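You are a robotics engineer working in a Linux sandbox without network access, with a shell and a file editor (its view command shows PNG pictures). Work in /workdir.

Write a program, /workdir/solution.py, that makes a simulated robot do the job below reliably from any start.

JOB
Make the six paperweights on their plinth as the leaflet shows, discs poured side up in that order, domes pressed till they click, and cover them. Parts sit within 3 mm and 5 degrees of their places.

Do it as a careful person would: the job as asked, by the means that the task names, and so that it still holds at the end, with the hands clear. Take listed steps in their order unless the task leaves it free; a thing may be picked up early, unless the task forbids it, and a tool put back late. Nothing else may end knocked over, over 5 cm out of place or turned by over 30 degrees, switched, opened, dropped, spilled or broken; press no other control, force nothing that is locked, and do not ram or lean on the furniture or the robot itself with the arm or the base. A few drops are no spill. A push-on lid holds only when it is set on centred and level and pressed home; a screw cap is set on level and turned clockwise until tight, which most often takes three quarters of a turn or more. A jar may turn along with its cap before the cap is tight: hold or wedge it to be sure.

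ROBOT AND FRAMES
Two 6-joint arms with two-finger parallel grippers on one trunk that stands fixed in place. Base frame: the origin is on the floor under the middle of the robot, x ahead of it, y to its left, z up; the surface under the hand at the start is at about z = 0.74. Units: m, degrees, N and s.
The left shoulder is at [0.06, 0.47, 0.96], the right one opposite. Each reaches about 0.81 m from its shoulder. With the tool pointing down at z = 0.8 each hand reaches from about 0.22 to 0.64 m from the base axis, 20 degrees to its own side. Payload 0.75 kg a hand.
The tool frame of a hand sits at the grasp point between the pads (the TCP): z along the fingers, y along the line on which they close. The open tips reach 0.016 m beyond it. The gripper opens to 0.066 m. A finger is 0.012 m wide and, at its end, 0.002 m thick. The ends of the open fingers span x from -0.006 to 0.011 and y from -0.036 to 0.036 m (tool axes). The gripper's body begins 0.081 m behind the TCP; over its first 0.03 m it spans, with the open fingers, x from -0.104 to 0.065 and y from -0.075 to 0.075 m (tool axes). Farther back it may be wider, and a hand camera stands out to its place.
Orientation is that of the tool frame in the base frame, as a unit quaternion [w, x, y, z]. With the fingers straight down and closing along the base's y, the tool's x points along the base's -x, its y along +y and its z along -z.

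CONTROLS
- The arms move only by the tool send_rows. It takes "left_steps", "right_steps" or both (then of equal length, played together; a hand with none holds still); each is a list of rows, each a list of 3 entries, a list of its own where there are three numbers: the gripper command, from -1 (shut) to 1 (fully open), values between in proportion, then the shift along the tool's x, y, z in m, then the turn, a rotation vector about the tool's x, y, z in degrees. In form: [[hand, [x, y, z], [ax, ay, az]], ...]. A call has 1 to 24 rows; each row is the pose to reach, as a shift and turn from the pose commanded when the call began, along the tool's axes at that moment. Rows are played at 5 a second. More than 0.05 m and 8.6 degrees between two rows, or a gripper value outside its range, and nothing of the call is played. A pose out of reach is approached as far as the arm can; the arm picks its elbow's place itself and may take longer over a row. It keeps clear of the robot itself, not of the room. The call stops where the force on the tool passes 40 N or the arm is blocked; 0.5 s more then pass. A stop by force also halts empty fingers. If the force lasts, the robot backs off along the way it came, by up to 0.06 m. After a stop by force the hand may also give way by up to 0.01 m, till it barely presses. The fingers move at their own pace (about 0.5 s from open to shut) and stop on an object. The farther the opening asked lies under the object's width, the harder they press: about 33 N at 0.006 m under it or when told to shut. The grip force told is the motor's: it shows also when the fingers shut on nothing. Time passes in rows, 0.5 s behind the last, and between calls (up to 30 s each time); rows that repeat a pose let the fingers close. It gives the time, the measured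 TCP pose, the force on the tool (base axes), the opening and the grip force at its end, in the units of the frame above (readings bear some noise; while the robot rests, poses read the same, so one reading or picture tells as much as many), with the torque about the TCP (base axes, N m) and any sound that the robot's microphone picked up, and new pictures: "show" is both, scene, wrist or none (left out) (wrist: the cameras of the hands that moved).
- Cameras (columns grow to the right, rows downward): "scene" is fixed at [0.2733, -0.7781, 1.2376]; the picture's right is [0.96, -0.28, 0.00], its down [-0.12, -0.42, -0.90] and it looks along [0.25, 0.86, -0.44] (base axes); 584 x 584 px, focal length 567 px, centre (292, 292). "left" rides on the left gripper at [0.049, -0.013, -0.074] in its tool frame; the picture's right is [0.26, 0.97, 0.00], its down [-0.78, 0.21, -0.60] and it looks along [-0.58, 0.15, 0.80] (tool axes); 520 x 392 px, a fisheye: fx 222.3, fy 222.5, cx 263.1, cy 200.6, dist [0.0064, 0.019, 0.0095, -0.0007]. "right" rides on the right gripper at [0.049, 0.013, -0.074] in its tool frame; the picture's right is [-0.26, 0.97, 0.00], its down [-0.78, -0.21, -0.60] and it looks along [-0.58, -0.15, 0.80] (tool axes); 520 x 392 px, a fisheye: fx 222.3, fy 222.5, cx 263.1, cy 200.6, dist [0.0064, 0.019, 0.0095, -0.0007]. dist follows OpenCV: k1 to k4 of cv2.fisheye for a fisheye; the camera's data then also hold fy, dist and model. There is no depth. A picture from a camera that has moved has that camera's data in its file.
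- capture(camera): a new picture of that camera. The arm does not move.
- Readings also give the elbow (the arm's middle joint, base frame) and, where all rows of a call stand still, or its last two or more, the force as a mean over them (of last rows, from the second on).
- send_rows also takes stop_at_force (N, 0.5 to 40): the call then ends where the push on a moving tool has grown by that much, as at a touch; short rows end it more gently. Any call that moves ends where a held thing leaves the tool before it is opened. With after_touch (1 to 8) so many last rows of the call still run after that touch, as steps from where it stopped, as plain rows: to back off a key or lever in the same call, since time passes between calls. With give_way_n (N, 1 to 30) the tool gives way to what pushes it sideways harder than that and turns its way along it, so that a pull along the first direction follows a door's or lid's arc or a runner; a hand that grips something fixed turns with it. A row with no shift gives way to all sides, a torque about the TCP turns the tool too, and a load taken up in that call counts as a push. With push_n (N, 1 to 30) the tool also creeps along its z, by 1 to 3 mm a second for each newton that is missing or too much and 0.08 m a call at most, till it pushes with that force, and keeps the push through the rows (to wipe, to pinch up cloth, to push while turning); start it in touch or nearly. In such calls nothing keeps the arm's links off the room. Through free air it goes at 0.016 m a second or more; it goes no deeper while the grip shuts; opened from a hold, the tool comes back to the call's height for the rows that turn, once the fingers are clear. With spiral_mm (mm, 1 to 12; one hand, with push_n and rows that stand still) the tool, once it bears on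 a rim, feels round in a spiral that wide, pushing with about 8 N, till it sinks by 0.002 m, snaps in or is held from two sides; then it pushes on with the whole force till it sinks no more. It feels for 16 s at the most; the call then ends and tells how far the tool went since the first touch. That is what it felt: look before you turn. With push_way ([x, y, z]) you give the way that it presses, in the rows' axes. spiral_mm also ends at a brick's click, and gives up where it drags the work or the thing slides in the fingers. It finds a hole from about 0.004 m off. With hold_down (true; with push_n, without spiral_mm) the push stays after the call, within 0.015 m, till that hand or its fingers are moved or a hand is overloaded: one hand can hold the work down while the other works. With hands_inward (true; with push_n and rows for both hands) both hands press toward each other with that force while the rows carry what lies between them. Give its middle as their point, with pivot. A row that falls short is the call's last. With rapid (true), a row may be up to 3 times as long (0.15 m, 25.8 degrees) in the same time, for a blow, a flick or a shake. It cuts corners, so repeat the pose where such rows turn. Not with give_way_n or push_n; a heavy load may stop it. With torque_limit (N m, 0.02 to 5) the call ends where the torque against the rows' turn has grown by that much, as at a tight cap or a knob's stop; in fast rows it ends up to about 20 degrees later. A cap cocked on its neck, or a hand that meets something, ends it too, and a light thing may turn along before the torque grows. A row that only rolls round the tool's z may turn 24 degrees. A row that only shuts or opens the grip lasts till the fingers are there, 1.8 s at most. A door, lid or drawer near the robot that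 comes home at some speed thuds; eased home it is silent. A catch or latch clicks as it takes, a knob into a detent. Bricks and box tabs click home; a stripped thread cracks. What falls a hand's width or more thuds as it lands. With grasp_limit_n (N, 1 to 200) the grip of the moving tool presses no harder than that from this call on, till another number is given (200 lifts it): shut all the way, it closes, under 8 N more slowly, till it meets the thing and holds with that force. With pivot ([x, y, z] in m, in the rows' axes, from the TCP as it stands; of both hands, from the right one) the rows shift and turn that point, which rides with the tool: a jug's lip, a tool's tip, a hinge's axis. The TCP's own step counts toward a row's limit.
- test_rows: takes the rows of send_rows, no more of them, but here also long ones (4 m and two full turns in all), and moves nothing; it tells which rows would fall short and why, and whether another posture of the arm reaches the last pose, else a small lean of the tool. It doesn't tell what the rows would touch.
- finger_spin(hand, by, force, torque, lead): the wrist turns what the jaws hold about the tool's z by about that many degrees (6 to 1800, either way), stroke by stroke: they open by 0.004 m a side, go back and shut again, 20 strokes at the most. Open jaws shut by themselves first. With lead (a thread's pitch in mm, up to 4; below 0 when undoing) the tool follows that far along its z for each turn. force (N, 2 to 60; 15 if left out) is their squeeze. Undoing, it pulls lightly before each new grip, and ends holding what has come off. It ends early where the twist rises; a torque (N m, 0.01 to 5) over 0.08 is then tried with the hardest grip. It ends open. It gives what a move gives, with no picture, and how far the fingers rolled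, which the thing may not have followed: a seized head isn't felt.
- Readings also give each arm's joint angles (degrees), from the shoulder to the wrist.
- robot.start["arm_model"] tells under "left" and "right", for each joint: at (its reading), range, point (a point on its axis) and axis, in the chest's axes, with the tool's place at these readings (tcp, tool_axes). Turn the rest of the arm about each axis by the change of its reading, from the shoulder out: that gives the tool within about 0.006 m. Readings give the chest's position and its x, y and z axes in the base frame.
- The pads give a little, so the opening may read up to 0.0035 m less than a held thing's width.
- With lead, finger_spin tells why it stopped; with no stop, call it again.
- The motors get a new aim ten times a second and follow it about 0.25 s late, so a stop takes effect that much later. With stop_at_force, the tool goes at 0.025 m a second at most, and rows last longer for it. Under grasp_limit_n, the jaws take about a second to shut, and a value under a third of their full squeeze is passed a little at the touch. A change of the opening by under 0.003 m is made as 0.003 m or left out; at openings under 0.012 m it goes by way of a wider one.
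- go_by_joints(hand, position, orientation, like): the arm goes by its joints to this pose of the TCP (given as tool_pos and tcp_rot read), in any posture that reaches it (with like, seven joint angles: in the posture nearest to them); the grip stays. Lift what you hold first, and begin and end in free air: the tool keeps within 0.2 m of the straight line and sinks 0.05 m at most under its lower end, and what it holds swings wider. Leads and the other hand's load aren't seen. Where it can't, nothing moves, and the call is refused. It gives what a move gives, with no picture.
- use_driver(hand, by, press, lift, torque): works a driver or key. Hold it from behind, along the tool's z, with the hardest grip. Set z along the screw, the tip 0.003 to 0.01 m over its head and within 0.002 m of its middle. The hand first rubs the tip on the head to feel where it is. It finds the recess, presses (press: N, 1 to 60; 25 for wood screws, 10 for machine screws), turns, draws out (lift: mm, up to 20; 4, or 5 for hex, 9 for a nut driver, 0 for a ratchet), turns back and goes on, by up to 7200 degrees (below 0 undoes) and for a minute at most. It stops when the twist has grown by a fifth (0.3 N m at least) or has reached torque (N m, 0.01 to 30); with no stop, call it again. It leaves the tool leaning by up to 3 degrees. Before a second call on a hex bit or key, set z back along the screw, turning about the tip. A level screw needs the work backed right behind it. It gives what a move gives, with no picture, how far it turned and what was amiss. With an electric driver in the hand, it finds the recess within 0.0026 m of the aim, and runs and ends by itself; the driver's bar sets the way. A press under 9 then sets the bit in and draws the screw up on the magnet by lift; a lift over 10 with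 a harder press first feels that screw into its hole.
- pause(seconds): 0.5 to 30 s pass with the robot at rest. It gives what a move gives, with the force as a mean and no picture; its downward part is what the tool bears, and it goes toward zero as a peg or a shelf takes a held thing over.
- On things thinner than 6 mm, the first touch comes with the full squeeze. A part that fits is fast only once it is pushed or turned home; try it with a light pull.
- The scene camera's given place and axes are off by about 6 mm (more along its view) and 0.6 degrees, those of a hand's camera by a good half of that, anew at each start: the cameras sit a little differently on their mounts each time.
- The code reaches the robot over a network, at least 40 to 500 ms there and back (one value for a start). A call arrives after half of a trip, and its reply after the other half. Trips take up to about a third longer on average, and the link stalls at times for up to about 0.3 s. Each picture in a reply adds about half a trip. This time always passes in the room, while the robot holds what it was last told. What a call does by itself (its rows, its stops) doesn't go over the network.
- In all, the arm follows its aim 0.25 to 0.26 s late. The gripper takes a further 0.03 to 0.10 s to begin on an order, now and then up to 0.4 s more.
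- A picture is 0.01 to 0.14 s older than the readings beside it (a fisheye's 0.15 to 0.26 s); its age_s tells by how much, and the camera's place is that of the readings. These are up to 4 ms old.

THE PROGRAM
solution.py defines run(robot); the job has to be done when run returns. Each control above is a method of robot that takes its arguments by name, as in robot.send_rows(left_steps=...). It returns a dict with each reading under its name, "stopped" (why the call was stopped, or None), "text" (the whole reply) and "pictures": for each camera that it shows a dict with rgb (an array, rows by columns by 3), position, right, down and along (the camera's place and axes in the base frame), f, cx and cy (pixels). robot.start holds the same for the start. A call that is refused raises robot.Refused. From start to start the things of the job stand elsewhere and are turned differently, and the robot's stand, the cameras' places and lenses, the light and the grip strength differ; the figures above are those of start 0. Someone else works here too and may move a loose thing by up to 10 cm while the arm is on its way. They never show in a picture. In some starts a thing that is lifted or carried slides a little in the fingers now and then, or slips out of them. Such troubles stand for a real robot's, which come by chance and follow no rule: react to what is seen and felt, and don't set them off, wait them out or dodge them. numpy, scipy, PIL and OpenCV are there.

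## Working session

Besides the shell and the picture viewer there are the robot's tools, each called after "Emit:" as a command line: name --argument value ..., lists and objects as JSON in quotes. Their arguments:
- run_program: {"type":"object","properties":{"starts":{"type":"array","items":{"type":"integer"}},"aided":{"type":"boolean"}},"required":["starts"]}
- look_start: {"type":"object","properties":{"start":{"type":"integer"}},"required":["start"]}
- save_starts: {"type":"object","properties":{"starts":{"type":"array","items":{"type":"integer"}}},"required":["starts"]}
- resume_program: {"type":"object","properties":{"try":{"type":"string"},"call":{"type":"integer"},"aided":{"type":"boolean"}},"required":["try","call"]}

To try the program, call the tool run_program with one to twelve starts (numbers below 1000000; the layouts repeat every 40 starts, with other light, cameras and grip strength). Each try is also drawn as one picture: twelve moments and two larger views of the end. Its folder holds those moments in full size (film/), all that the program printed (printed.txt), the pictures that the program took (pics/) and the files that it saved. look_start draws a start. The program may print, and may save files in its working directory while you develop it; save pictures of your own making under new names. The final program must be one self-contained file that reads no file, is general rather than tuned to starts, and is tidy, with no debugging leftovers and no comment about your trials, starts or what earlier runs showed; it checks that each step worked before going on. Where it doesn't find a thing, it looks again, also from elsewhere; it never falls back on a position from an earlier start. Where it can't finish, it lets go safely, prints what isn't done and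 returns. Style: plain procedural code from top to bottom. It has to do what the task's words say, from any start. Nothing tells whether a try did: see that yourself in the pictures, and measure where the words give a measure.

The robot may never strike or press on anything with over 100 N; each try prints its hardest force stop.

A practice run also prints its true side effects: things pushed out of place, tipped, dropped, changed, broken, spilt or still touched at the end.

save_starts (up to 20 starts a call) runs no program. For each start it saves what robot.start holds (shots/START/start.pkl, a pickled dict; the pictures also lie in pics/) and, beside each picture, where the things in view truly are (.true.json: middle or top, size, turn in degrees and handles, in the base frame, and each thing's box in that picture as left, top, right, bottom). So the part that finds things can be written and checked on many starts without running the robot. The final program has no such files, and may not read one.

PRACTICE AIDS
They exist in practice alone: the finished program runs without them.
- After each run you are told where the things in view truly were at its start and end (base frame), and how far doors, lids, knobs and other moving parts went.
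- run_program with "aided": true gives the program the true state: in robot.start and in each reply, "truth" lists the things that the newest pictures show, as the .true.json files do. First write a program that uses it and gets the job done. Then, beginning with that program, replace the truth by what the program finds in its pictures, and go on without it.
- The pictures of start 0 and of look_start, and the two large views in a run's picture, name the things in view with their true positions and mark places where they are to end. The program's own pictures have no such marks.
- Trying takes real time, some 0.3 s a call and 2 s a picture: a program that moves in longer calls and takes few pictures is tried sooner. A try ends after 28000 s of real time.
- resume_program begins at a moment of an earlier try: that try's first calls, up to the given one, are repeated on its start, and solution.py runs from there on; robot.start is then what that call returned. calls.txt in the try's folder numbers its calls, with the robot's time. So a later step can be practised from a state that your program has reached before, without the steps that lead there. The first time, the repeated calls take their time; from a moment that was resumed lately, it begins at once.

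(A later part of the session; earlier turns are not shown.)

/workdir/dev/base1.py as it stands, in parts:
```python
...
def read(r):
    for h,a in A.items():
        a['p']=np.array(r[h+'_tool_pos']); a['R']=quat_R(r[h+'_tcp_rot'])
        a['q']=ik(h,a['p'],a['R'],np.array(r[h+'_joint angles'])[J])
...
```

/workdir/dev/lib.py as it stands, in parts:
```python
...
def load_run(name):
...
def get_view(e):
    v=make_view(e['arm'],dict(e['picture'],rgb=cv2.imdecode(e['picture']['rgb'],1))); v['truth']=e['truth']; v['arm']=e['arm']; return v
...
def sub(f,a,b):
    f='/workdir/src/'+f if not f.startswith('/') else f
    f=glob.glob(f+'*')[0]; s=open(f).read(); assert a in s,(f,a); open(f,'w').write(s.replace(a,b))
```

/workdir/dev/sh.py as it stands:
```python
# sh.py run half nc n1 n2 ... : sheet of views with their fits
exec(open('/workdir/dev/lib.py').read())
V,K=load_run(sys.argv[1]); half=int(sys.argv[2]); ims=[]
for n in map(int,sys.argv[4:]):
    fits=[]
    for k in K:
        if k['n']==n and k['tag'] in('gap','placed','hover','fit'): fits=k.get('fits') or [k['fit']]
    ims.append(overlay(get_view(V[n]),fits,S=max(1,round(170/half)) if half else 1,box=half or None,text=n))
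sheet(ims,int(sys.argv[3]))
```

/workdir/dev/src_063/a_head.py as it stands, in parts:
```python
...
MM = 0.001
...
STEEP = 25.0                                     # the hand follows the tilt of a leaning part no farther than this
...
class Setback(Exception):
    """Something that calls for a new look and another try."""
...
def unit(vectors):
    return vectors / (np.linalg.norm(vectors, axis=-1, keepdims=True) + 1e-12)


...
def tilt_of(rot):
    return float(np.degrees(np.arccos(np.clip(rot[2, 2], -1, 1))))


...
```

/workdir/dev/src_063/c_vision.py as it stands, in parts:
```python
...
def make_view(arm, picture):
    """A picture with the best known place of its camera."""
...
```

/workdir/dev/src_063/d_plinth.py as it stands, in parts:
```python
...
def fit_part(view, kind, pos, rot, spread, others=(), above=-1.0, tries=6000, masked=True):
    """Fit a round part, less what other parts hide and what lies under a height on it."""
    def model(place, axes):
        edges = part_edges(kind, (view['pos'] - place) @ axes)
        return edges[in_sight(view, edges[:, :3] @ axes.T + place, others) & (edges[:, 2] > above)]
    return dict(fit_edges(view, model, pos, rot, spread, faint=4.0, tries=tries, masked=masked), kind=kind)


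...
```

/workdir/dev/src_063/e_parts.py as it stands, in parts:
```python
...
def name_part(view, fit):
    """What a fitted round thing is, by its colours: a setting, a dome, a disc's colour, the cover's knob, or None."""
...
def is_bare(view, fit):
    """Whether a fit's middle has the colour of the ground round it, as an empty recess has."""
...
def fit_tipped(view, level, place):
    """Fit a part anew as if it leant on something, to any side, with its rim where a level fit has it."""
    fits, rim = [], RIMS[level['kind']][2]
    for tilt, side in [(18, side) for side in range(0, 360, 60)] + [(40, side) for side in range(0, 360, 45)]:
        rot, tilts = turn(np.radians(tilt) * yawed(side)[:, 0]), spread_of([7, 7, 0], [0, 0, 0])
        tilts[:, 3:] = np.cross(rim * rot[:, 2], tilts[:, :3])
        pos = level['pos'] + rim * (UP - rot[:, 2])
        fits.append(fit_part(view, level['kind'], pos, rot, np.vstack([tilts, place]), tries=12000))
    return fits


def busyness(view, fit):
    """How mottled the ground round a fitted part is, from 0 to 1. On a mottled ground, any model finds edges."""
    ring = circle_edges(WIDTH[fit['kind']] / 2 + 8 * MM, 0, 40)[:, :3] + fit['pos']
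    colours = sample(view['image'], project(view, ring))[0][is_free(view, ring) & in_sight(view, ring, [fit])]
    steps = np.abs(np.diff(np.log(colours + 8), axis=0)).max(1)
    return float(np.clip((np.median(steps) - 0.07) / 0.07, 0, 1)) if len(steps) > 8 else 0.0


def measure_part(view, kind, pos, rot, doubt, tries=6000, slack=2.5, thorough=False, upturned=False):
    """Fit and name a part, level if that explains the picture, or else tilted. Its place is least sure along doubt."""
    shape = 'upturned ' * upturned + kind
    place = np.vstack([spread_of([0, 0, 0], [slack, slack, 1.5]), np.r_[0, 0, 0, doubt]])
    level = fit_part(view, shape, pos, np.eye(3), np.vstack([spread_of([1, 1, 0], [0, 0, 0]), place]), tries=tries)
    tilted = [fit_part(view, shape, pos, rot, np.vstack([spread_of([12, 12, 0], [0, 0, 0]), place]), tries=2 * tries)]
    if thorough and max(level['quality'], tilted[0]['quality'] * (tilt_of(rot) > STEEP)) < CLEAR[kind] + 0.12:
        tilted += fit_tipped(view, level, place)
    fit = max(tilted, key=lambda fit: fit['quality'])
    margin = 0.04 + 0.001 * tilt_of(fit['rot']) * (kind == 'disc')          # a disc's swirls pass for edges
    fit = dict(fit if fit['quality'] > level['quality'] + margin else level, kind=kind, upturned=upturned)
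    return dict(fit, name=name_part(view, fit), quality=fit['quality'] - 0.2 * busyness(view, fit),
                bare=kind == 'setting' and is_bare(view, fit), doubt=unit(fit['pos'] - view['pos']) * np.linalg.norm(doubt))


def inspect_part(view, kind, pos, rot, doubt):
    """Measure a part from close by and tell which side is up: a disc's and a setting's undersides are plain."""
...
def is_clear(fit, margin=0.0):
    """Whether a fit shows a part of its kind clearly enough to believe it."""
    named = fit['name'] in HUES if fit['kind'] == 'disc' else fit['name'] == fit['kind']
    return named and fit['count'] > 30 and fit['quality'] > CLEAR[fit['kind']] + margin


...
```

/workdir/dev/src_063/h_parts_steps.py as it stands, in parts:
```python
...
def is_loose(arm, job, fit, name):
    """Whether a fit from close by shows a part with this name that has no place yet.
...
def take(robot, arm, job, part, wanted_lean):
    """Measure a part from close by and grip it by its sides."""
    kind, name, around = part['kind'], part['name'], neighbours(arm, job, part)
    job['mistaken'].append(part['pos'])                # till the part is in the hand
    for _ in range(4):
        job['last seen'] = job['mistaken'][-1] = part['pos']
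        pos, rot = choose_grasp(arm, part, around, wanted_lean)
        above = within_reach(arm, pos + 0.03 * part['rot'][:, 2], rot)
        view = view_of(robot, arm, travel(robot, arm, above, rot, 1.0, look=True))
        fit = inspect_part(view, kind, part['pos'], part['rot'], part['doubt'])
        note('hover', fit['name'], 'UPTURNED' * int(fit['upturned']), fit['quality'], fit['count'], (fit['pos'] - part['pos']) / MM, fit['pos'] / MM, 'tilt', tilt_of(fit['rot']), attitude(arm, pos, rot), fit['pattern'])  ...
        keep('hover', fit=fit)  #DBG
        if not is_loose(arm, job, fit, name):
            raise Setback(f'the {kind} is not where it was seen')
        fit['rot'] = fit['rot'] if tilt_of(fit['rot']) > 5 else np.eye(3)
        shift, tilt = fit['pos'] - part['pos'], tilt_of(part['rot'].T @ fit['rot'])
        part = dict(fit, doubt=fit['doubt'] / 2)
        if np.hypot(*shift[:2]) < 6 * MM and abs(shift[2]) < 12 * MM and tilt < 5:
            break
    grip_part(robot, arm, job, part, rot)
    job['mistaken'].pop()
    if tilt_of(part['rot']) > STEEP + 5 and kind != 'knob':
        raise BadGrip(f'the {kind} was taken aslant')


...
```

```bash
cd /workdir && cat > /tmp/f.py <<'EOF'
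exec(open('/workdir/dev/lib.py').read())
import glob
for d in sorted(glob.glob('/workdir/runs/0[56]*_start*')):
    if not os.path.exists(d+'/views.pkl'): continue
    V,K=load_run(os.path.basename(d))
    for k in K:
        if k['tag']=='hover' and k['n'] in V:
            f=k['fit']
            v=V[k['n']]
            try: pos=make_view(v['arm'],dict(v['picture'],rgb=np.zeros((392,520,3),np.uint8)))['pos']
            except Exception as e: continue
            facing=unit(pos-f['pos'])@f['rot'][:,2]
            if facing<0.55 or tilt_of(f['rot'])>15: print(os.path.basename(d),k['n'],f['kind'],f['name'],round(f['quality'],2),'tilt',round(tilt_of(f['rot'])),'facing',round(facing,2),(f['pos']/MM).round())
EOF
timeout 500 python3 /tmp/f.py
```

```text
050_start59 15 setting setting 0.66 tilt 22 facing 1.0 [448. 236. 748.]
050_start59 16 setting setting 0.43 tilt 25 facing 0.97 [449. 237. 749.]
050_start82 77 disc purple 0.69 tilt 17 facing 1.0 [ 539. -182.  755.]
050_start82 79 disc purple 0.67 tilt 16 facing 0.99 [ 539. -182.  755.]
050_start82 98 dome dome 0.65 tilt 20 facing 1.0 [518. 352. 746.]
050_start82 99 dome dome 0.69 tilt 21 facing 0.93 [517. 351. 747.]
050_start83 89 dome dome 0.64 tilt 19 facing 0.98 [516. 407. 745.]
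050_start83 90 dome dome 0.62 tilt 19 facing 0.95 [515. 405. 746.]
050_start85 19 setting setting 0.57 tilt 23 facing 0.99 [410. 203. 747.]
050_start85 20 setting setting 0.41 tilt 22 facing 0.93 [412. 203. 747.]
050_start92 36 setting setting 0.46 tilt 23 facing 0.67 [673. 219. 749.]
050_start92 65 disc purple 0.74 tilt 16 facing 1.0 [ 488. -156.  754.]
050_start92 67 disc purple 0.71 tilt 16 facing 0.98 [ 488. -156.  754.]
050_start94 76 dome dome 0.75 tilt 21 facing 1.0 [410. 390. 748.]
050_start94 77 dome dome 0.66 tilt 22 facing 0.98 [410. 389. 749.]
051_start80 65 disc purple 0.67 tilt 16 facing 1.0 [ 445. -174.  754.]
051_start87 50 setting setting 0.38 tilt 22 facing 0.63 [635. 220. 747.]
051_start88 46 setting setting 0.39 tilt 20 facing 0.4 [696. 139. 743.]
051_start91 61 disc yellow 0.5 tilt 17 facing 0.97 [ 475. -289.  741.]
051_start91 62 disc yellow 0.55 tilt 19 facing 0.89 [ 477. -292.  747.]
051_start95 83 dome dome 0.7 tilt 24 facing 1.0 [463. 422. 748.]
051_start95 84 dome dome 0.65 tilt 19 facing 0.93 [462. 421. 750.]
051_start95 85 dome dome 0.66 tilt 20 facing 0.95 [462. 420. 750.]
051_start96 86 dome dome 0.67 tilt 19 facing 0.99 [462. 430. 746.]
051_start96 87 dome dome 0.65 tilt 23 facing 0.97 [462. 430. 746.]
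054_start122 72 disc purple 0.7 tilt 18 facing 0.99 [ 539. -182.  755.]
054_start122 74 disc purple 0.69 tilt 16 facing 0.99 [ 539. -182.  755.]
054_start122 95 dome dome 0.7 tilt 20 facing 0.99 [516. 355. 746.]
054_start122 96 dome dome 0.64 tilt 20 facing 0.92 [515. 353. 747.]
054_start122 97 dome dome 0.66 tilt 20 facing 0.94 [515. 352. 748.]
054_start123 87 dome dome 0.59 tilt 20 facing 0.98 [518. 408. 743.]
054_start123 88 dome dome 0.59 tilt 20 facing 0.9 [516. 406. 746.]
054_start123 89 dome dome 0.64 tilt 21 facing 0.93 [516. 405. 745.]
054_start125 18 setting setting 0.59 tilt 22 facing 1.0 [409. 203. 747.]
054_start125 19 setting setting 0.34 tilt 20 facing 0.94 [411. 204. 747.]
054_start127 46 setting setting 0.41 tilt 21 facing 0.61 [637. 220. 746.]
054_start128 45 setting setting 0.58 tilt 29 facing 0.18 [691. 136. 752.]
054_start128 46 setting setting 0.59 tilt 33 facing 0.18 [691. 135. 755.]
054_start98 125 dome dome 0.55 tilt 19 facing 0.99 [602. 291. 753.]
054_start98 127 dome dome 0.52 tilt 17 facing 0.99 [602. 290. 753.]
054_start99 15 setting setting 0.64 tilt 21 facing 1.0 [448. 236. 748.]
054_start99 16 setting setting 0.45 tilt 24 facing 0.96 [450. 238. 748.]
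054_start99 17 setting setting 0.26 tilt 24 facing 0.94 [451. 238. 748.]
054_start99 24 setting setting 0.63 tilt 22 facing 1.0 [449. 236. 748.]
054_start99 25 setting setting 0.39 tilt 23 facing 0.95 [450. 237. 748.]
054_start99 26 setting setting 0.34 tilt 24 facing 0.94 [450. 238. 748.]
054_start99 73 disc purple 0.67 tilt 18 facing 1.0 [ 502. -139.  756.]
057_start132 45 setting setting 0.4 tilt 23 facing 0.64 [673. 218. 748.]
057_start132 81 disc yellow 0.5 tilt 27 facing 0.98 [308. -45. 774.]
057_start133 15 setting None 0.2 tilt 23 facing 0.76 [549. 273. 736.]
057_start134 80 dome dome 0.7 tilt 22 facing 0.98 [408. 391. 748.]
057_start134 81 dome dome 0.67 tilt 22 facing 0.94 [409. 389. 749.]
057_start134 82 dome dome 0.62 tilt 22 facing 0.97 [408. 390. 748.]
057_start135 83 dome dome 0.64 tilt 23 facing 1.0 [459. 422. 749.]
057_start135 84 dome dome 0.62 tilt 21 facing 0.92 [459. 422. 749.]
057_start135 85 dome dome 0.65 tilt 20 facing 0.95 [459. 421. 749.]
057_start136 79 dome dome 0.69 tilt 19 facing 1.0 [460. 432. 747.]
057_start136 80 dome dome 0.64 tilt 20 facing 0.93 [460. 430. 748.]
057_start136 81 dome dome 0.62 tilt 20 facing 0.95 [459. 430. 748.]
057_start136 82 dome dome 0.63 tilt 23 facing 0.97 [461. 430. 747.]
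057_start139 15 setting setting 0.64 tilt 22 facing 1.0 [451. 235. 748.]
057_start139 16 setting setting 0.39 tilt 25 facing 0.95 [452. 235. 748.]
057_start139 17 setting setting 0.33 tilt 25 facing 0.95 [453. 236. 747.]
057_start162 94 dome dome 0.73 tilt 17 facing 1.0 [515. 354. 747.]
057_start162 95 dome dome 0.61 tilt 20 facing 0.95 [514. 353. 748.]
058_start122 26 knob knob 0.61 tilt 27 facing 0.99 [330.   4. 819.]
059_start132 2 disc yellow 0.8 tilt 50 facing 0.99 [308. -44. 776.]
061_start162 89 dome dome 0.73 tilt 17 facing 1.0 [516. 354. 747.]
061_start162 90 dome dome 0.64 tilt 20 facing 0.93 [516. 353. 748.]
061_start162 91 dome dome 0.64 tilt 21 facing 0.94 [516. 353. 747.]
061_start163 90 dome dome 0.69 tilt 19 facing 0.99 [519. 406. 744.]
061_start163 91 dome dome 0.66 tilt 20 facing 0.93 [519. 405. 746.]
061_start165 48 setting setting 0.59 tilt 21 facing 1.0 [408. 204. 747.]
061_start165 49 setting setting 0.38 tilt 20 facing 0.94 [408. 204. 747.]
061_start166 59 disc purple 0.66 tilt 30 facing 0.98 [ 435. -174.  755.]
061_start167 45 setting setting 0.39 tilt 23 facing 0.59 [641. 224. 739.]
061_start167 46 setting setting 0.41 tilt 22 facing 0.6 [636. 219. 747.]
061_start167 47 setting setting 0.41 tilt 22 facing 0.63 [636. 219. 748.]
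061_start168 46 setting setting 0.59 tilt 30 facing 0.21 [678. 144. 761.]
061_start168 47 setting setting 0.57 tilt 33 facing 0.17 [680. 145. 764.]
061_start168 50 setting setting 0.49 tilt 29 facing 0.18 [689. 143. 753.]
061_start168 51 setting setting 0.5 tilt 32 facing 0.14 [702. 136. 748.]
061_start168 52 setting setting 0.57 tilt 21 facing 0.19 [704. 136. 750.]
061_start168 53 setting setting 0.52 tilt 25 facing 0.18 [702. 134. 753.]
061_start168 56 setting setting 0.44 tilt 24 facing 0.29 [688. 127. 746.]
062_start165 1 setting setting 0.55 tilt 20 facing 0.99 [408. 204. 747.]
062_start165 2 setting setting 0.36 tilt 25 facing 0.96 [408. 203. 748.]
062_start165 3 setting setting 0.44 tilt 21 facing 0.95 [408. 204. 747.]
062_start165 4 setting setting 0.38 tilt 20 facing 0.92 [407. 204. 748.]
063_start168 46 setting setting 0.5 tilt 31 facing 0.1 [735. 243. 767.]
063_start168 47 setting setting 0.59 tilt 29 facing 0.17 [738. 243. 767.]
063_start172 64 setting setting 0.46 tilt 23 facing 0.65 [673. 218. 748.]
063_start174 90 dome dome 0.69 tilt 34 facing 0.98 [410. 391. 749.]
063_start174 91 dome dome 0.59 tilt 21 facing 0.94 [408. 390. 748.]
063_start174 92 dome dome 0.62 tilt 24 facing 0.98 [409. 389. 748.]
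063_start175 87 dome dome 0.63 tilt 17 facing 1.0 [460. 422. 748.]
063_start175 88 dome dome 0.6 tilt 19 facing 0.94 [460. 421. 750.]
063_start176 15 setting None 0.22 tilt 49 facing 0.48 [497. 274. 743.]
063_start176 85 dome dome 0.71 tilt 20 facing 1.0 [463. 431. 747.]
063_start176 86 dome dome 0.59 tilt 21 facing 0.94 [463. 430. 748.]
063_start179 15 setting setting 0.63 tilt 22 facing 1.0 [450. 235. 748.]
063_start179 16 setting setting 0.24 tilt 23 facing 0.93 [452. 236. 748.]
063_start179 23 setting setting 0.63 tilt 23 facing 1.0 [450. 234. 747.]
063_start179 24 setting setting 0.26 tilt 23 facing 0.94 [451. 236. 748.]
063_start179 31 setting setting 0.6 tilt 22 facing 1.0 [450. 235. 748.]
063_start179 32 setting setting 0.3 tilt 23 facing 0.94 [452. 236. 747.]
063_start179 40 setting setting 0.6 tilt 22 facing 1.0 [450. 235. 748.]
063_start179 41 setting setting 0.43 tilt 21 facing 0.93 [451. 236. 748.]
063_start202 100 dome dome 0.45 tilt 21 facing 0.86 [523. 350. 740.]
063_start202 101 dome dome 0.57 tilt 21 facing 0.82 [515. 354. 747.]
063_start202 102 dome dome 0.68 tilt 20 facing 0.93 [515. 353. 747.]/workdir/src/c_vision.py:57: RuntimeWarning: Mean of empty slice.
  colour = fingers[fingers.mean(1) < np.percentile(fingers.mean(1), 85)].mean(0)
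numpy/_core/_methods.py:136: RuntimeWarning: invalid value encountered in divide
  ret = um.true_divide(
```

```bash
cd /workdir && python3 dev/sh.py 063_start179 70 4 15 16 23 24 31 32 40 41
```

```text
(no output)
```

View /workdir/v/a.png

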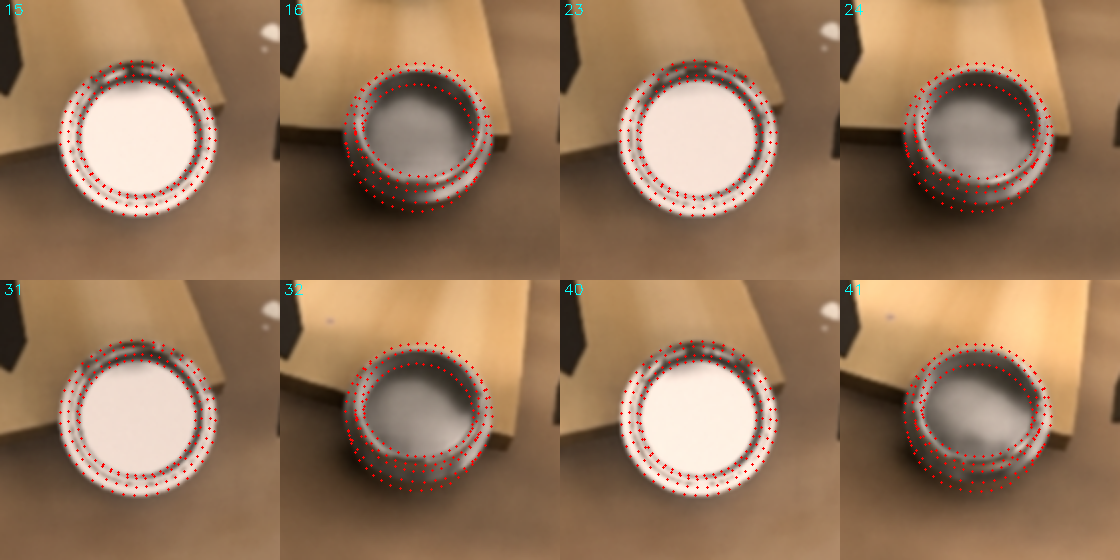

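```bash
cd /workdir && cat > /tmp/e.py <<'EOF'
exec(open('/workdir/dev/lib.py').read())
sub('e_parts','''    """Fit a part anew as if it leant on something, to any side, with its rim where a level fit has it."""
''','''    """Fit a part anew as if it leant on something, to any side, with its rim where a level fit has it.

    A steep part is not tried edge-on, since that model fits any straight lines.
    """
''')
sub('e_parts','''        fits.append(fit_part(view, level['kind'], pos, rot, np.vstack([tilts, place]), tries=12000))
''','''        if tilt < STEEP or unit(view['pos'] - pos) @ rot[:, 2] > 0.5:
            fits.append(fit_part(view, level['kind'], pos, rot, np.vstack([tilts, place]), tries=12000))
''')
sub('e_parts','''    return dict(fit, name=name_part(view, fit), quality=fit['quality'] - 0.2 * busyness(view, fit),
                bare=kind == 'setting' and is_bare(view, fit), doubt=unit(fit['pos'] - view['pos']) * np.linalg.norm(doubt))
''','''    return dict(fit, name=name_part(view, fit), bare=kind == 'setting' and is_bare(view, fit),
                quality=fit['quality'] - 0.2 * busyness(view, fit),
                doubt=unit(fit['pos'] - view['pos']) * np.linalg.norm(doubt))
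''')
sub('h_parts','''    """Measure a part from close by and grip it by its sides."""
''','''    """Measure a part from close by and grip it by its sides. A faint fit will do where it confirms a clear one."""
''')
sub('h_parts','''    for _ in range(4):
        job['last seen'] = job['mistaken'][-1] = part['pos']
''','''    for looks in range(4):
        job['last seen'] = job['mistaken'][-1] = part['pos']
''')
sub('h_parts','''        if not is_loose(arm, job, fit, name):
            raise Setback(f'the {kind} is not where it was seen')
        fit['rot'] = fit['rot'] if tilt_of(fit['rot']) > 5 else np.eye(3)
        shift, tilt = fit['pos'] - part['pos'], tilt_of(part['rot'].T @ fit['rot'])
''','''        fit['rot'] = fit['rot'] if tilt_of(fit['rot']) > 5 else np.eye(3)
        shift, tilt = fit['pos'] - part['pos'], tilt_of(part['rot'].T @ fit['rot'])
        confirms = looks > 0 and np.linalg.norm(shift) < 4 * MM and tilt < 5 and fit['name'] == name
        if not (is_loose(arm, job, fit, name) or confirms and is_clear(fit, -0.17)):
            raise Setback(f'the {kind} is not where it was seen')
''')
EOF
python3 /tmp/e.py && cat > /tmp/t.py <<'EOF'
exec(open('/workdir/dev/lib.py').read())
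V,K=load_run('063_start168')
for n,p in ((44,[691.4,136.3,742.7]),(45,[745.4,271.6,751.3]),(45,[769.8,211.5,749.2]),(45,[730,245,748])):
    v=get_view(V[n]); p=np.array(p)*MM
    f=inspect_part(v,'setting',p,np.eye(3),10.5*MM*unit(p-v['pos']))
    print(n,f['name'],f['pos']/MM,f['quality'],tilt_of(f['rot']),unit(v['pos']-f['pos'])@f['rot'][:,2])
V,K=load_run('059_start132')
k=[k for k in K if k['tag']=='hover'][0]; v=get_view(V[k['n']]); p=k['fit']['pos']+[0.002,0.002,-0.006]
f=inspect_part(v,'disc',p,np.eye(3),10.5*MM*unit(p-v['pos'])); print(f['name'],f['pos']/MM,f['quality'],tilt_of(f['rot']))
EOF
python3 /tmp/t.py; sed -n 221,222p runs/063_start168/log.txt | cut -c380-900
```

```text
44 None [696.21 132.27 759.13] 0.2146199333118583 45.05786129625852 0.9778597859471918
45 setting [751.11 269.15 757.63] 0.24706145729052217 39.159647088774626 0.9962532288109223
45 setting [777.68 209.63 744.92] 0.34205017516013303 24.837872812703747 0.31333618728583673
45 setting [738.4  252.62 767.74] 0.24573619436431798 39.6633645539241 0.9830530131146699
yellow [307.13 -44.07 776.05] 0.8000834107680008 45.713430979649885
 [782.3 240.3 750.0] 0.289) (setting [805.6 197.8 744.9] 0.279) (setting [744.3 240.7 749.9] 0.261) (setting [828.5 238.9 742.5] 0.32))
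```

```bash
cd /workdir && cat src/c_vision.py src/d_plinth.py | grep -v '#DBG'
```

```text
# ---------------------------------------------------------------- pictures

def make_view(arm, picture):
    """A picture with the best known place of its camera."""
    pos, rot = tool_pose(arm)
    view = dict(image=cv2.GaussianBlur(picture['rgb'].astype(np.float32), (0, 0), 0.6),
                focal=np.array([picture['f'], picture['fy']]), centre=np.array([picture['cx'], picture['cy']]),
                lens=np.r_[picture['dist'][::-1], 1.0], joints=arm['joints'].copy(), opening=arm['opening'],
                tool_pos=pos, tool_rot=rot, pos=pos + rot @ arm['eye'], rot=rot @ arm['eye_axes'])
    view['free'] = free_pixels(view, arm['held'])
    view['cast'] = colour_cast(view)
    view['glare'] = cv2.erode((view['image'].min(2) > 238).astype(np.uint8), np.ones((3, 3), np.uint8))
    return view


def project(view, points):
    local = (points - view['pos']) @ view['rot']
    off_axis = np.hypot(local[..., 0], local[..., 1]) + 1e-9
    angle = np.minimum(np.arctan2(off_axis, local[..., 2]), 1.5)
    scale = angle * np.polyval(view['lens'], angle ** 2) / off_axis
    return local[..., :2] * scale[..., None] * view['focal'] + view['centre']


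def sample(image, pixels, mode=cv2.INTER_LINEAR):
    grid = pixels.astype(np.float32)
    return cv2.remap(image, grid if grid.ndim == 3 else grid[None], None, mode)


def is_free(view, points):
    return sample(view['free'], project(view, points), cv2.INTER_NEAREST).reshape(points.shape[:-1]) > 0


def free_pixels(view, held):
    """The mask of the pixels that show the room: within the lens's circle, past the fingers and what they hold."""
    free = np.zeros(view['image'].shape[:2], np.uint8)
    cv2.circle(free, tuple(int(c) for c in view['centre']), 240, 1, -1)
    free[:4] = free[-4:] = 0
    for side in (-1, 1):
        corners = (FINGER_OUTLINE * MM + [0, view['opening'] / 2, 0]) * [1, side, 1]
        outline = np.concatenate([np.linspace(a, b, 8) for a, b in zip(corners, np.roll(corners, -1, 0))])
        pixels = project(view, outline @ view['tool_rot'].T + view['tool_pos']).round().astype(np.int32)
        cv2.fillPoly(free, [pixels], 0)
        cv2.polylines(free, [pixels], True, 0, 7)
    if held:
        rings = [circle_edges((radius + 2) * MM, z * MM, 24)[:, :3]
                 for radius, *heights in SHAPES[held['kind']]['hull'] for z in heights]
        pixels = project(view, (np.vstack(rings) @ held['rot'].T + held['pos']) @ view['tool_rot'].T + view['tool_pos'])
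        cv2.fillConvexPoly(free, cv2.convexHull(pixels.round().astype(np.int32)), 0)
    return free


def colour_cast(view):
    """The tint of the light and the camera, as gains on red, green and blue. It shows on the grey fingers."""
    middle = cv2.circle(np.zeros_like(view['free']), tuple(int(c) for c in view['centre']), 215, 1, -1)
    fingers = view['image'][cv2.erode(middle & (free_pixels(view, None) == 0), np.ones((15, 15), np.uint8)) > 0]
    colour = fingers[fingers.mean(1) < np.percentile(fingers.mean(1), 85)].mean(0)
    return np.float32(colour / colour[1] / FINGER_COLOUR) ** 0.7


def top_view(view, centre, half, z, step=MM):
    """The picture laid onto the level z: colours, what is seen of it, and each cell's place."""
    x, y = np.meshgrid(*[c + np.arange(-h, h, step) for c, h in zip(centre, half)], indexing='ij')
    cells = np.stack([x, y, np.full_like(x, z)], -1)
    return sample(view['image'], project(view, cells)), is_free(view, cells), cells


# An edge model has a row for each point: its place, the edge's direction, and 1 if the picture is
# brighter to the left of that direction as seen from above, -1 if darker, 0 if it may be either.

def line_edges(a, b, count, sign=0):
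    a, b = np.asarray(a, float), np.asarray(b, float)
    points = a + (np.arange(count)[:, None] + 0.5) / count * (b - a)
    return np.c_[points, np.tile(unit(b - a), (count, 1)), np.full(count, sign)]


def circle_edges(radius, z, count, sign=0, centre=(0.0, 0.0)):
    angle = (np.arange(count) + 0.5) * 2 * np.pi / count
    c, s, none = np.cos(angle), np.sin(angle), np.zeros(count)
    return np.stack([centre[0] + radius * c, centre[1] + radius * s, none + z, -s, c, none, none + sign], 1)


def box_edges(half, z, counts, sign=0):
    corners = [np.r_[half * way, z] for way in ((-1, -1), (1, -1), (1, 1), (-1, 1))]
    return np.vstack([line_edges(corners[i], corners[(i + 1) % 4], counts[i % 2], sign) for i in range(4)])


def edge_evidence(view, image, points, tangents, signs, reach, faint):
    """For each point, how much the picture looks like its edge at each quarter pixel across it."""
    pixels = project(view, points)
    along = unit(project(view, points + tangents * 0.1 * MM) - pixels)
    across = np.stack([along[:, 1], -along[:, 0]], 1)
    steps = np.arange(-4 * reach - 3, 4 * reach + 4) / 4
    grid = pixels[:, None] + steps[:, None] * across[:, None]
    strip = sum(sample(image, grid + k * along[:, None], cv2.INTER_CUBIC) for k in (-1, 0, 1)) / 3
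    slope = (strip[:, 6:] - strip[:, :-6]).reshape(len(points), len(steps) - 6, -1) / 1.5
    slope = np.where(signs[:, None] == 0, np.sqrt((slope ** 2).mean(2)), np.maximum(0, slope.mean(2) * signs[:, None]))
    crest = ndimage.maximum_filter1d(slope, 13, axis=1) + 1e-6
    evidence = slope / (slope + faint) * (slope / crest) ** 3
    evidence[:, [0, -1]] = 0
    return pixels, across, evidence


def best_shift(evidence, gain, start, tries):
    """The change of the parameters, in standard deviations, that lays the most points on edges."""
    random = np.random.default_rng(0)
    weights, axes = np.linalg.eigh(gain.T @ gain / len(gain))
    rows = np.arange(len(gain)) * evidence.shape[1]
    middle, last = evidence.shape[1] // 2, evidence.shape[1] - 1
    best = np.zeros((1, gain.shape[1]))
    for stride, blur in ((middle / 10, 1.0), (1.5, 0.7), (0.8, 0.4), (0.4, 0.25), (0.2, 0.25), (0.07, 0.25)):
        table = ndimage.gaussian_filter1d(evidence, 4 * blur, axis=1).ravel()
        width = 1 / np.sqrt(np.maximum(weights, 0) / stride ** 2 + 1 / min(1.2, stride) ** 2)
        count = tries if len(best) == 1 else tries // 4
        trial = best[np.arange(count) % len(best)] + random.standard_normal((count, len(width))) * width @ axes.T
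        trial = np.vstack([best, trial])
        index = np.clip(trial @ (4 * gain.T) + (middle + 0.5), 0, last).astype(np.int32)
        score = 0.5 * table[index + rows].sum(1) - 0.5 * ((trial + start) ** 2).sum(1)
        best = trial[np.argsort(-score)[:30]]
    return best[0]


def fit_edges(view, model, pos, rot, spread, image=None, faint=4.0, tries=4000, masked=True):
    """Move an edge model till it lies on the picture's edges.

    model(pos, rot) gives the edges that can be seen at that pose. The rows of spread are the ways in
    which the pose may be off (turn and shift, base axes), each by one standard deviation.
    Gives the pose, how well its edges show (0 to 1), and how many of its points were in view.
    """
    image = view['image'] if image is None else image
    state = np.zeros(len(spread))
    found = dict(pos=pos, rot=rot, quality=0.0, count=0)
    for most in (40, 6, 3):
        edges = model(found['pos'], found['rot'])
        arms, tangents = edges[:, :3] @ found['rot'].T, edges[:, 3:6] @ found['rot'].T
        keep = is_free(view, arms + found['pos']) if masked and len(edges) else np.ones(len(edges), bool)
        if keep.sum() < 12:
            return dict(found, quality=0.0, count=0)
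        points, arms = arms[keep] + found['pos'], arms[keep]
        moves = np.cross(spread[:, None, :3], arms) + spread[:, None, 3:]
        slides = (project(view, points + 0.01 * moves) - project(view, points)) * 100
        reach = int(np.clip(2.5 * np.sqrt((slides ** 2).sum((0, 2)).mean()) + 2, 3, most))
        pixels, across, evidence = edge_evidence(view, image, points, tangents[keep], edges[keep, 6], reach, faint)
        gain = (slides * across).sum(2).T
        shift = best_shift(evidence, gain, state, tries if most > 6 else min(tries, 2400))
        state = state + shift
        index = np.clip(4 * (gain @ shift + reach) + 0.5, 0, 8 * reach).astype(int)
        change = state @ spread
        telling = sample(view['glare'], pixels + across * (gain @ shift)[:, None], cv2.INTER_NEAREST)[0] == 0
        found = dict(pos=pos + change[3:], rot=turn(change[:3]) @ rot, count=int(telling.sum()),
                     quality=float(evidence[np.arange(len(points)), index] @ telling / max(telling.sum(), 1)))
    return found


def spread_of(turns, shifts, axes=np.eye(3)):
    """The spread of a pose from its errors about (degrees) and along (mm) the given axes."""
    rows = [np.r_[np.radians(t) * axis, 0, 0, 0] for t, axis in zip(turns, axes.T) if t]
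    return np.array(rows + [np.r_[0, 0, 0, s * MM * axis] for s, axis in zip(shifts, axes.T) if s])


# ---------------------------------------------------------------- edge models

def crosses_cylinder(points, eye, radius, low, high):
    """Whether the lines from the points to the eye pass through an upright cylinder about the origin."""
    way = eye - points
    rise = np.maximum(way[:, 2], 1e-6)
    first, last = np.maximum((low - points[:, 2]) / rise, 0), np.minimum((high - points[:, 2]) / rise, 1)
    nearest = -(points[:, :2] * way[:, :2]).sum(1) / ((way[:, :2] ** 2).sum(1) + 1e-12)
    closest = points[:, :2] + np.clip(nearest, first, last)[:, None] * way[:, :2]
    return (last > first) & (np.linalg.norm(closest, axis=1) < radius)


def in_sight(view, points, others):
    """Which points are not hidden by the given parts."""
    clear = np.ones(len(points), bool)
    for other in others:
        local, eye = (points - other['pos']) @ other['rot'], (view['pos'] - other['pos']) @ other['rot']
        for radius, low, high in np.array(SHAPES[other['kind']]['hull']) * MM:
            clear &= ~crosses_cylinder(local, eye, radius + 0.3 * MM, low, high + 0.3 * MM)
    return clear


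def part_edges(kind, eye, count=44):
    """The circles and flanks of a round part that face an eye, all from the middle of its underside."""
    shape = SHAPES[kind]
    edges = [circle_edges(r * MM, z * MM, count) for r, z in shape['circles']]
    for radius, low, high in np.array(shape['solids']) * MM:
        if np.hypot(*eye[:2]) > 1.5 * radius:
            for way in (-1, 1):
                angle = np.arctan2(eye[1], eye[0]) + way * np.arccos(radius / np.hypot(*eye[:2]))
                x, y = radius * np.cos(angle), radius * np.sin(angle)
                edges.append(line_edges([x, y, low], [x, y, high], count // 14))
    edges = np.vstack(edges)
    points, hidden = edges[:, :3], np.zeros(len(edges), bool)
    for radius, low, high in np.array(shape['solids']) * MM:
        hidden |= crosses_cylinder(points, eye, radius - 0.03 * MM, low, high - 0.03 * MM)
    if 'bore' in shape:
        mouth = points + (eye - points) * ((high - points[:, 2]) / (eye[2] - points[:, 2]))[:, None]
        inside = np.hypot(*points[:, :2].T) < (shape['bore'] + 0.1) * MM
        hidden[inside] = np.hypot(*mouth[inside, :2].T) > (shape['bore'] + 0.01) * MM
    return edges[~hidden]


def fit_part(view, kind, pos, rot, spread, others=(), above=-1.0, tries=6000, masked=True):
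    """Fit a round part, less what other parts hide and what lies under a height on it."""
    def model(place, axes):
        edges = part_edges(kind, (view['pos'] - place) @ axes)
        return edges[in_sight(view, edges[:, :3] @ axes.T + place, others) & (edges[:, 2] > above)]
    return dict(fit_edges(view, model, pos, rot, spread, faint=4.0, tries=tries, masked=masked), kind=kind)


def slot_centre(colour):
    return np.r_[PLACES[colour], 0] * MM


def parts_on(pos, rot, made):
    """The parts that stand on the plinth; made lists, by colour, the kinds that are in place."""
    return [dict(kind=kind, colour=colour, rot=rot,
                 pos=pos + rot @ (slot_centre(colour) + (SEAT_HEIGHT[kind] - RECESS_DEPTH) * UP))
            for colour, kinds in made.items() for kind in kinds if kind != 'disc']


def fit_plinth(view, pos, rot, spread, made):
    """Fit the plate's edge and the rims of the recesses, less what the parts hide."""
    rims = [circle_edges(RECESS_RADIUS, 0, 36, -1, slot_centre(colour)) for colour in PLACES]
    edges = np.vstack([box_edges(PLATE_HALF, 0, (56, 38), 1)] + rims)

    def model(place, axes):
        return edges[in_sight(view, edges[:, :3] @ axes.T + place, parts_on(place, axes, made))]
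    finished = sum(len(kinds) for kinds in made.values()) == 18       # the cover may then dim the plate
    return fit_edges(view, model, pos, rot, spread, view['image'].min(2), faint=2.5 if finished else 5.0, tries=16000)


# ---------------------------------------------------------------- finding the plinth

def sight_axes(view, point):
    """Axes whose z runs from the camera to a point."""
    along = unit(point - view['pos'])
    across = unit(np.cross(view['rot'][:, 1], along))
    return np.stack([across, np.cross(along, across), along], 1)


def facing(rot, yaw):
    """Of the two turns in which the plinth looks the same, the one nearer to a yaw."""
    return rot if abs(wrapped(yaw_of(rot) - yaw)) <= 90 else rot @ yawed(180)


def speckle(view, fit):
    """How much the brightness varies along the border of a fitted plate: granite is speckled, wood is smooth."""
    ring = box_edges(PLATE_HALF + 4 * MM, -3.5 * MM, (56, 38))[:, :3] @ fit['rot'].T + fit['pos']
    brightness = sample(view['image'], project(view, ring))[0].mean(1)[is_free(view, ring)]
    return float(np.median(np.abs(np.diff(brightness)))) if len(brightness) > 30 else 0.0


def search_plinth(view, last_yaw, made):
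    """Look all over the table's middle for a bright plate with a darker border; gives the best fit, or None."""
    step = 3 * MM
    colours, seen, cells = top_view(view, (0.46, 0.02), (0.32, 0.3), PLATE_Z, step)
    pale, seen = colours.min(2) * seen, seen.astype(np.float32)
    grid = np.stack(np.meshgrid(*[np.arange(-48, 49) * step] * 2, indexing='ij'), -1)
    guesses = []
    for yaw in range(0, 180, 5):
        beyond = (np.abs(grid @ yawed(yaw)[:2, :2]) - PLATE_HALF).max(2)
        means = []
        for zone in ((beyond < -4 * MM) & (beyond > -25 * MM), (beyond > 3 * MM) & (beyond < 14 * MM)):
            kernel = zone.astype(np.float32) / zone.sum()
            share = cv2.filter2D(seen, -1, kernel, borderType=cv2.BORDER_CONSTANT)
            means.append(cv2.filter2D(pale, -1, kernel, borderType=cv2.BORDER_CONSTANT) / (share + 1e-3))
        score = (means[0] - means[1]) * np.minimum(share, 0.7)
        spot = np.unravel_index(score.argmax(), score.shape)
        guesses.append((score[spot], yaw, cells[spot]))
    tried, fits = [], []
    for _, yaw, pos in sorted(guesses, key=lambda guess: -guess[0]):
        if len(tried) < 4 and all(flat_distance(pos, p) > 0.02 or abs(wrapped(yaw - y, 180)) > 12 for p, y in tried):
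            tried.append((pos, yaw))
            spread = spread_of([4, 4, 4], [5, 5, 16], sight_axes(view, pos))
            fits.append(fit_plinth(view, pos, facing(yawed(yaw), last_yaw), spread, made))
    fits = [fit for fit in fits if fit['quality'] > 0.4 and fit['count'] > 90 and speckle(view, fit) > 2.8]
    return max(fits, key=lambda fit: fit['quality'] * np.sqrt(fit['count'] * min(speckle(view, fit), 8)), default=None)


# ---------------------------------------------------------------- calibration

def calibrate_eye(arm, view):
    """Find where the camera sits on the hand, from the outline of the open fingers. Gives whether that showed."""
    corners = FINGER_OUTLINE[:4] * MM + [0, view['opening'] / 2, 0]
    edges = np.vstack([line_edges(corners[i] * [1, side, 1], corners[i + 1] * [1, side, 1], count, side)
                       for side in (-1, 1) for i, count in enumerate((14, 8, 14))])
    arm['backdrop'] = np.maximum(arm['backdrop'], view['image'])      # the fingers stay dark in all pictures

    def fit_fingers(pos, slack):
        return fit_edges(view, lambda *_: edges, pos, view['tool_rot'], spread_of([0.15] * 3, [slack] * 3),
                         arm['backdrop'], faint=10.0, tries=20000, masked=False)
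    starts = view['tool_pos'] + 8 * MM * (np.indices((3, 3, 3)).reshape(3, -1).T - 1)
    fit = fit_fingers(max((fit_fingers(pos, 5.0) for pos in starts), key=lambda fit: fit['quality'])['pos'], 2.0)
    if fit['quality'] > 0.55:
        arm['eye'] = view['tool_rot'].T @ (view['pos'] - fit['pos'])
    return fit['quality'] > 0.55


def record_sighting(arm, view, fit, stand):
    """Keep where the plate's corners lay for the camera; stand tells apart the plinth's places."""
    corners = np.array([[x * PLATE_HALF[0], y * PLATE_HALF[1], 0] for x in (-1, 1) for y in (-1, 1)]) * 0.7
    arm['sightings'].append(dict(joints=view['joints'], stand=stand, corners=corners,
                                 seen=(corners @ fit['rot'].T + fit['pos'] - view['pos']) @ view['rot'],
                                 pose=np.r_[fit['pos'][:2] / MM, yaw_of(fit['rot'])]))


def calibrate_joints(arm):
    """Find the joints' errors that make all sightings agree on a level plate; gives its latest pose."""
    stands = {s['stand']: s['pose'] for s in arm['sightings']}

    def misses(x):
        poses = dict(zip(stands, x[5:].reshape(-1, 3)))
        out = [x[:5] / 3.0]
        for s in arm['sightings']:
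            pos, rot, _ = chain(arm, s['joints'] + np.r_[0, x[:5]])
            plate = s['corners'] @ yawed(poses[s['stand']][2]).T + np.r_[poses[s['stand']][:2] * MM, PLATE_Z]
            out.append(((s['seen'] @ arm['eye_axes'].T + arm['eye']) @ rot.T + pos - plate).ravel() / (2 * MM))
        return np.concatenate(out)
    answer = least_squares(misses, np.r_[arm['errors'][1:], np.ravel(list(stands.values()))], loss='soft_l1')
    x = answer.x
    arm['errors'] = np.r_[0, x[:5]]
    return np.r_[x[-3:-1] * MM, PLATE_Z], yawed(x[-1])
```

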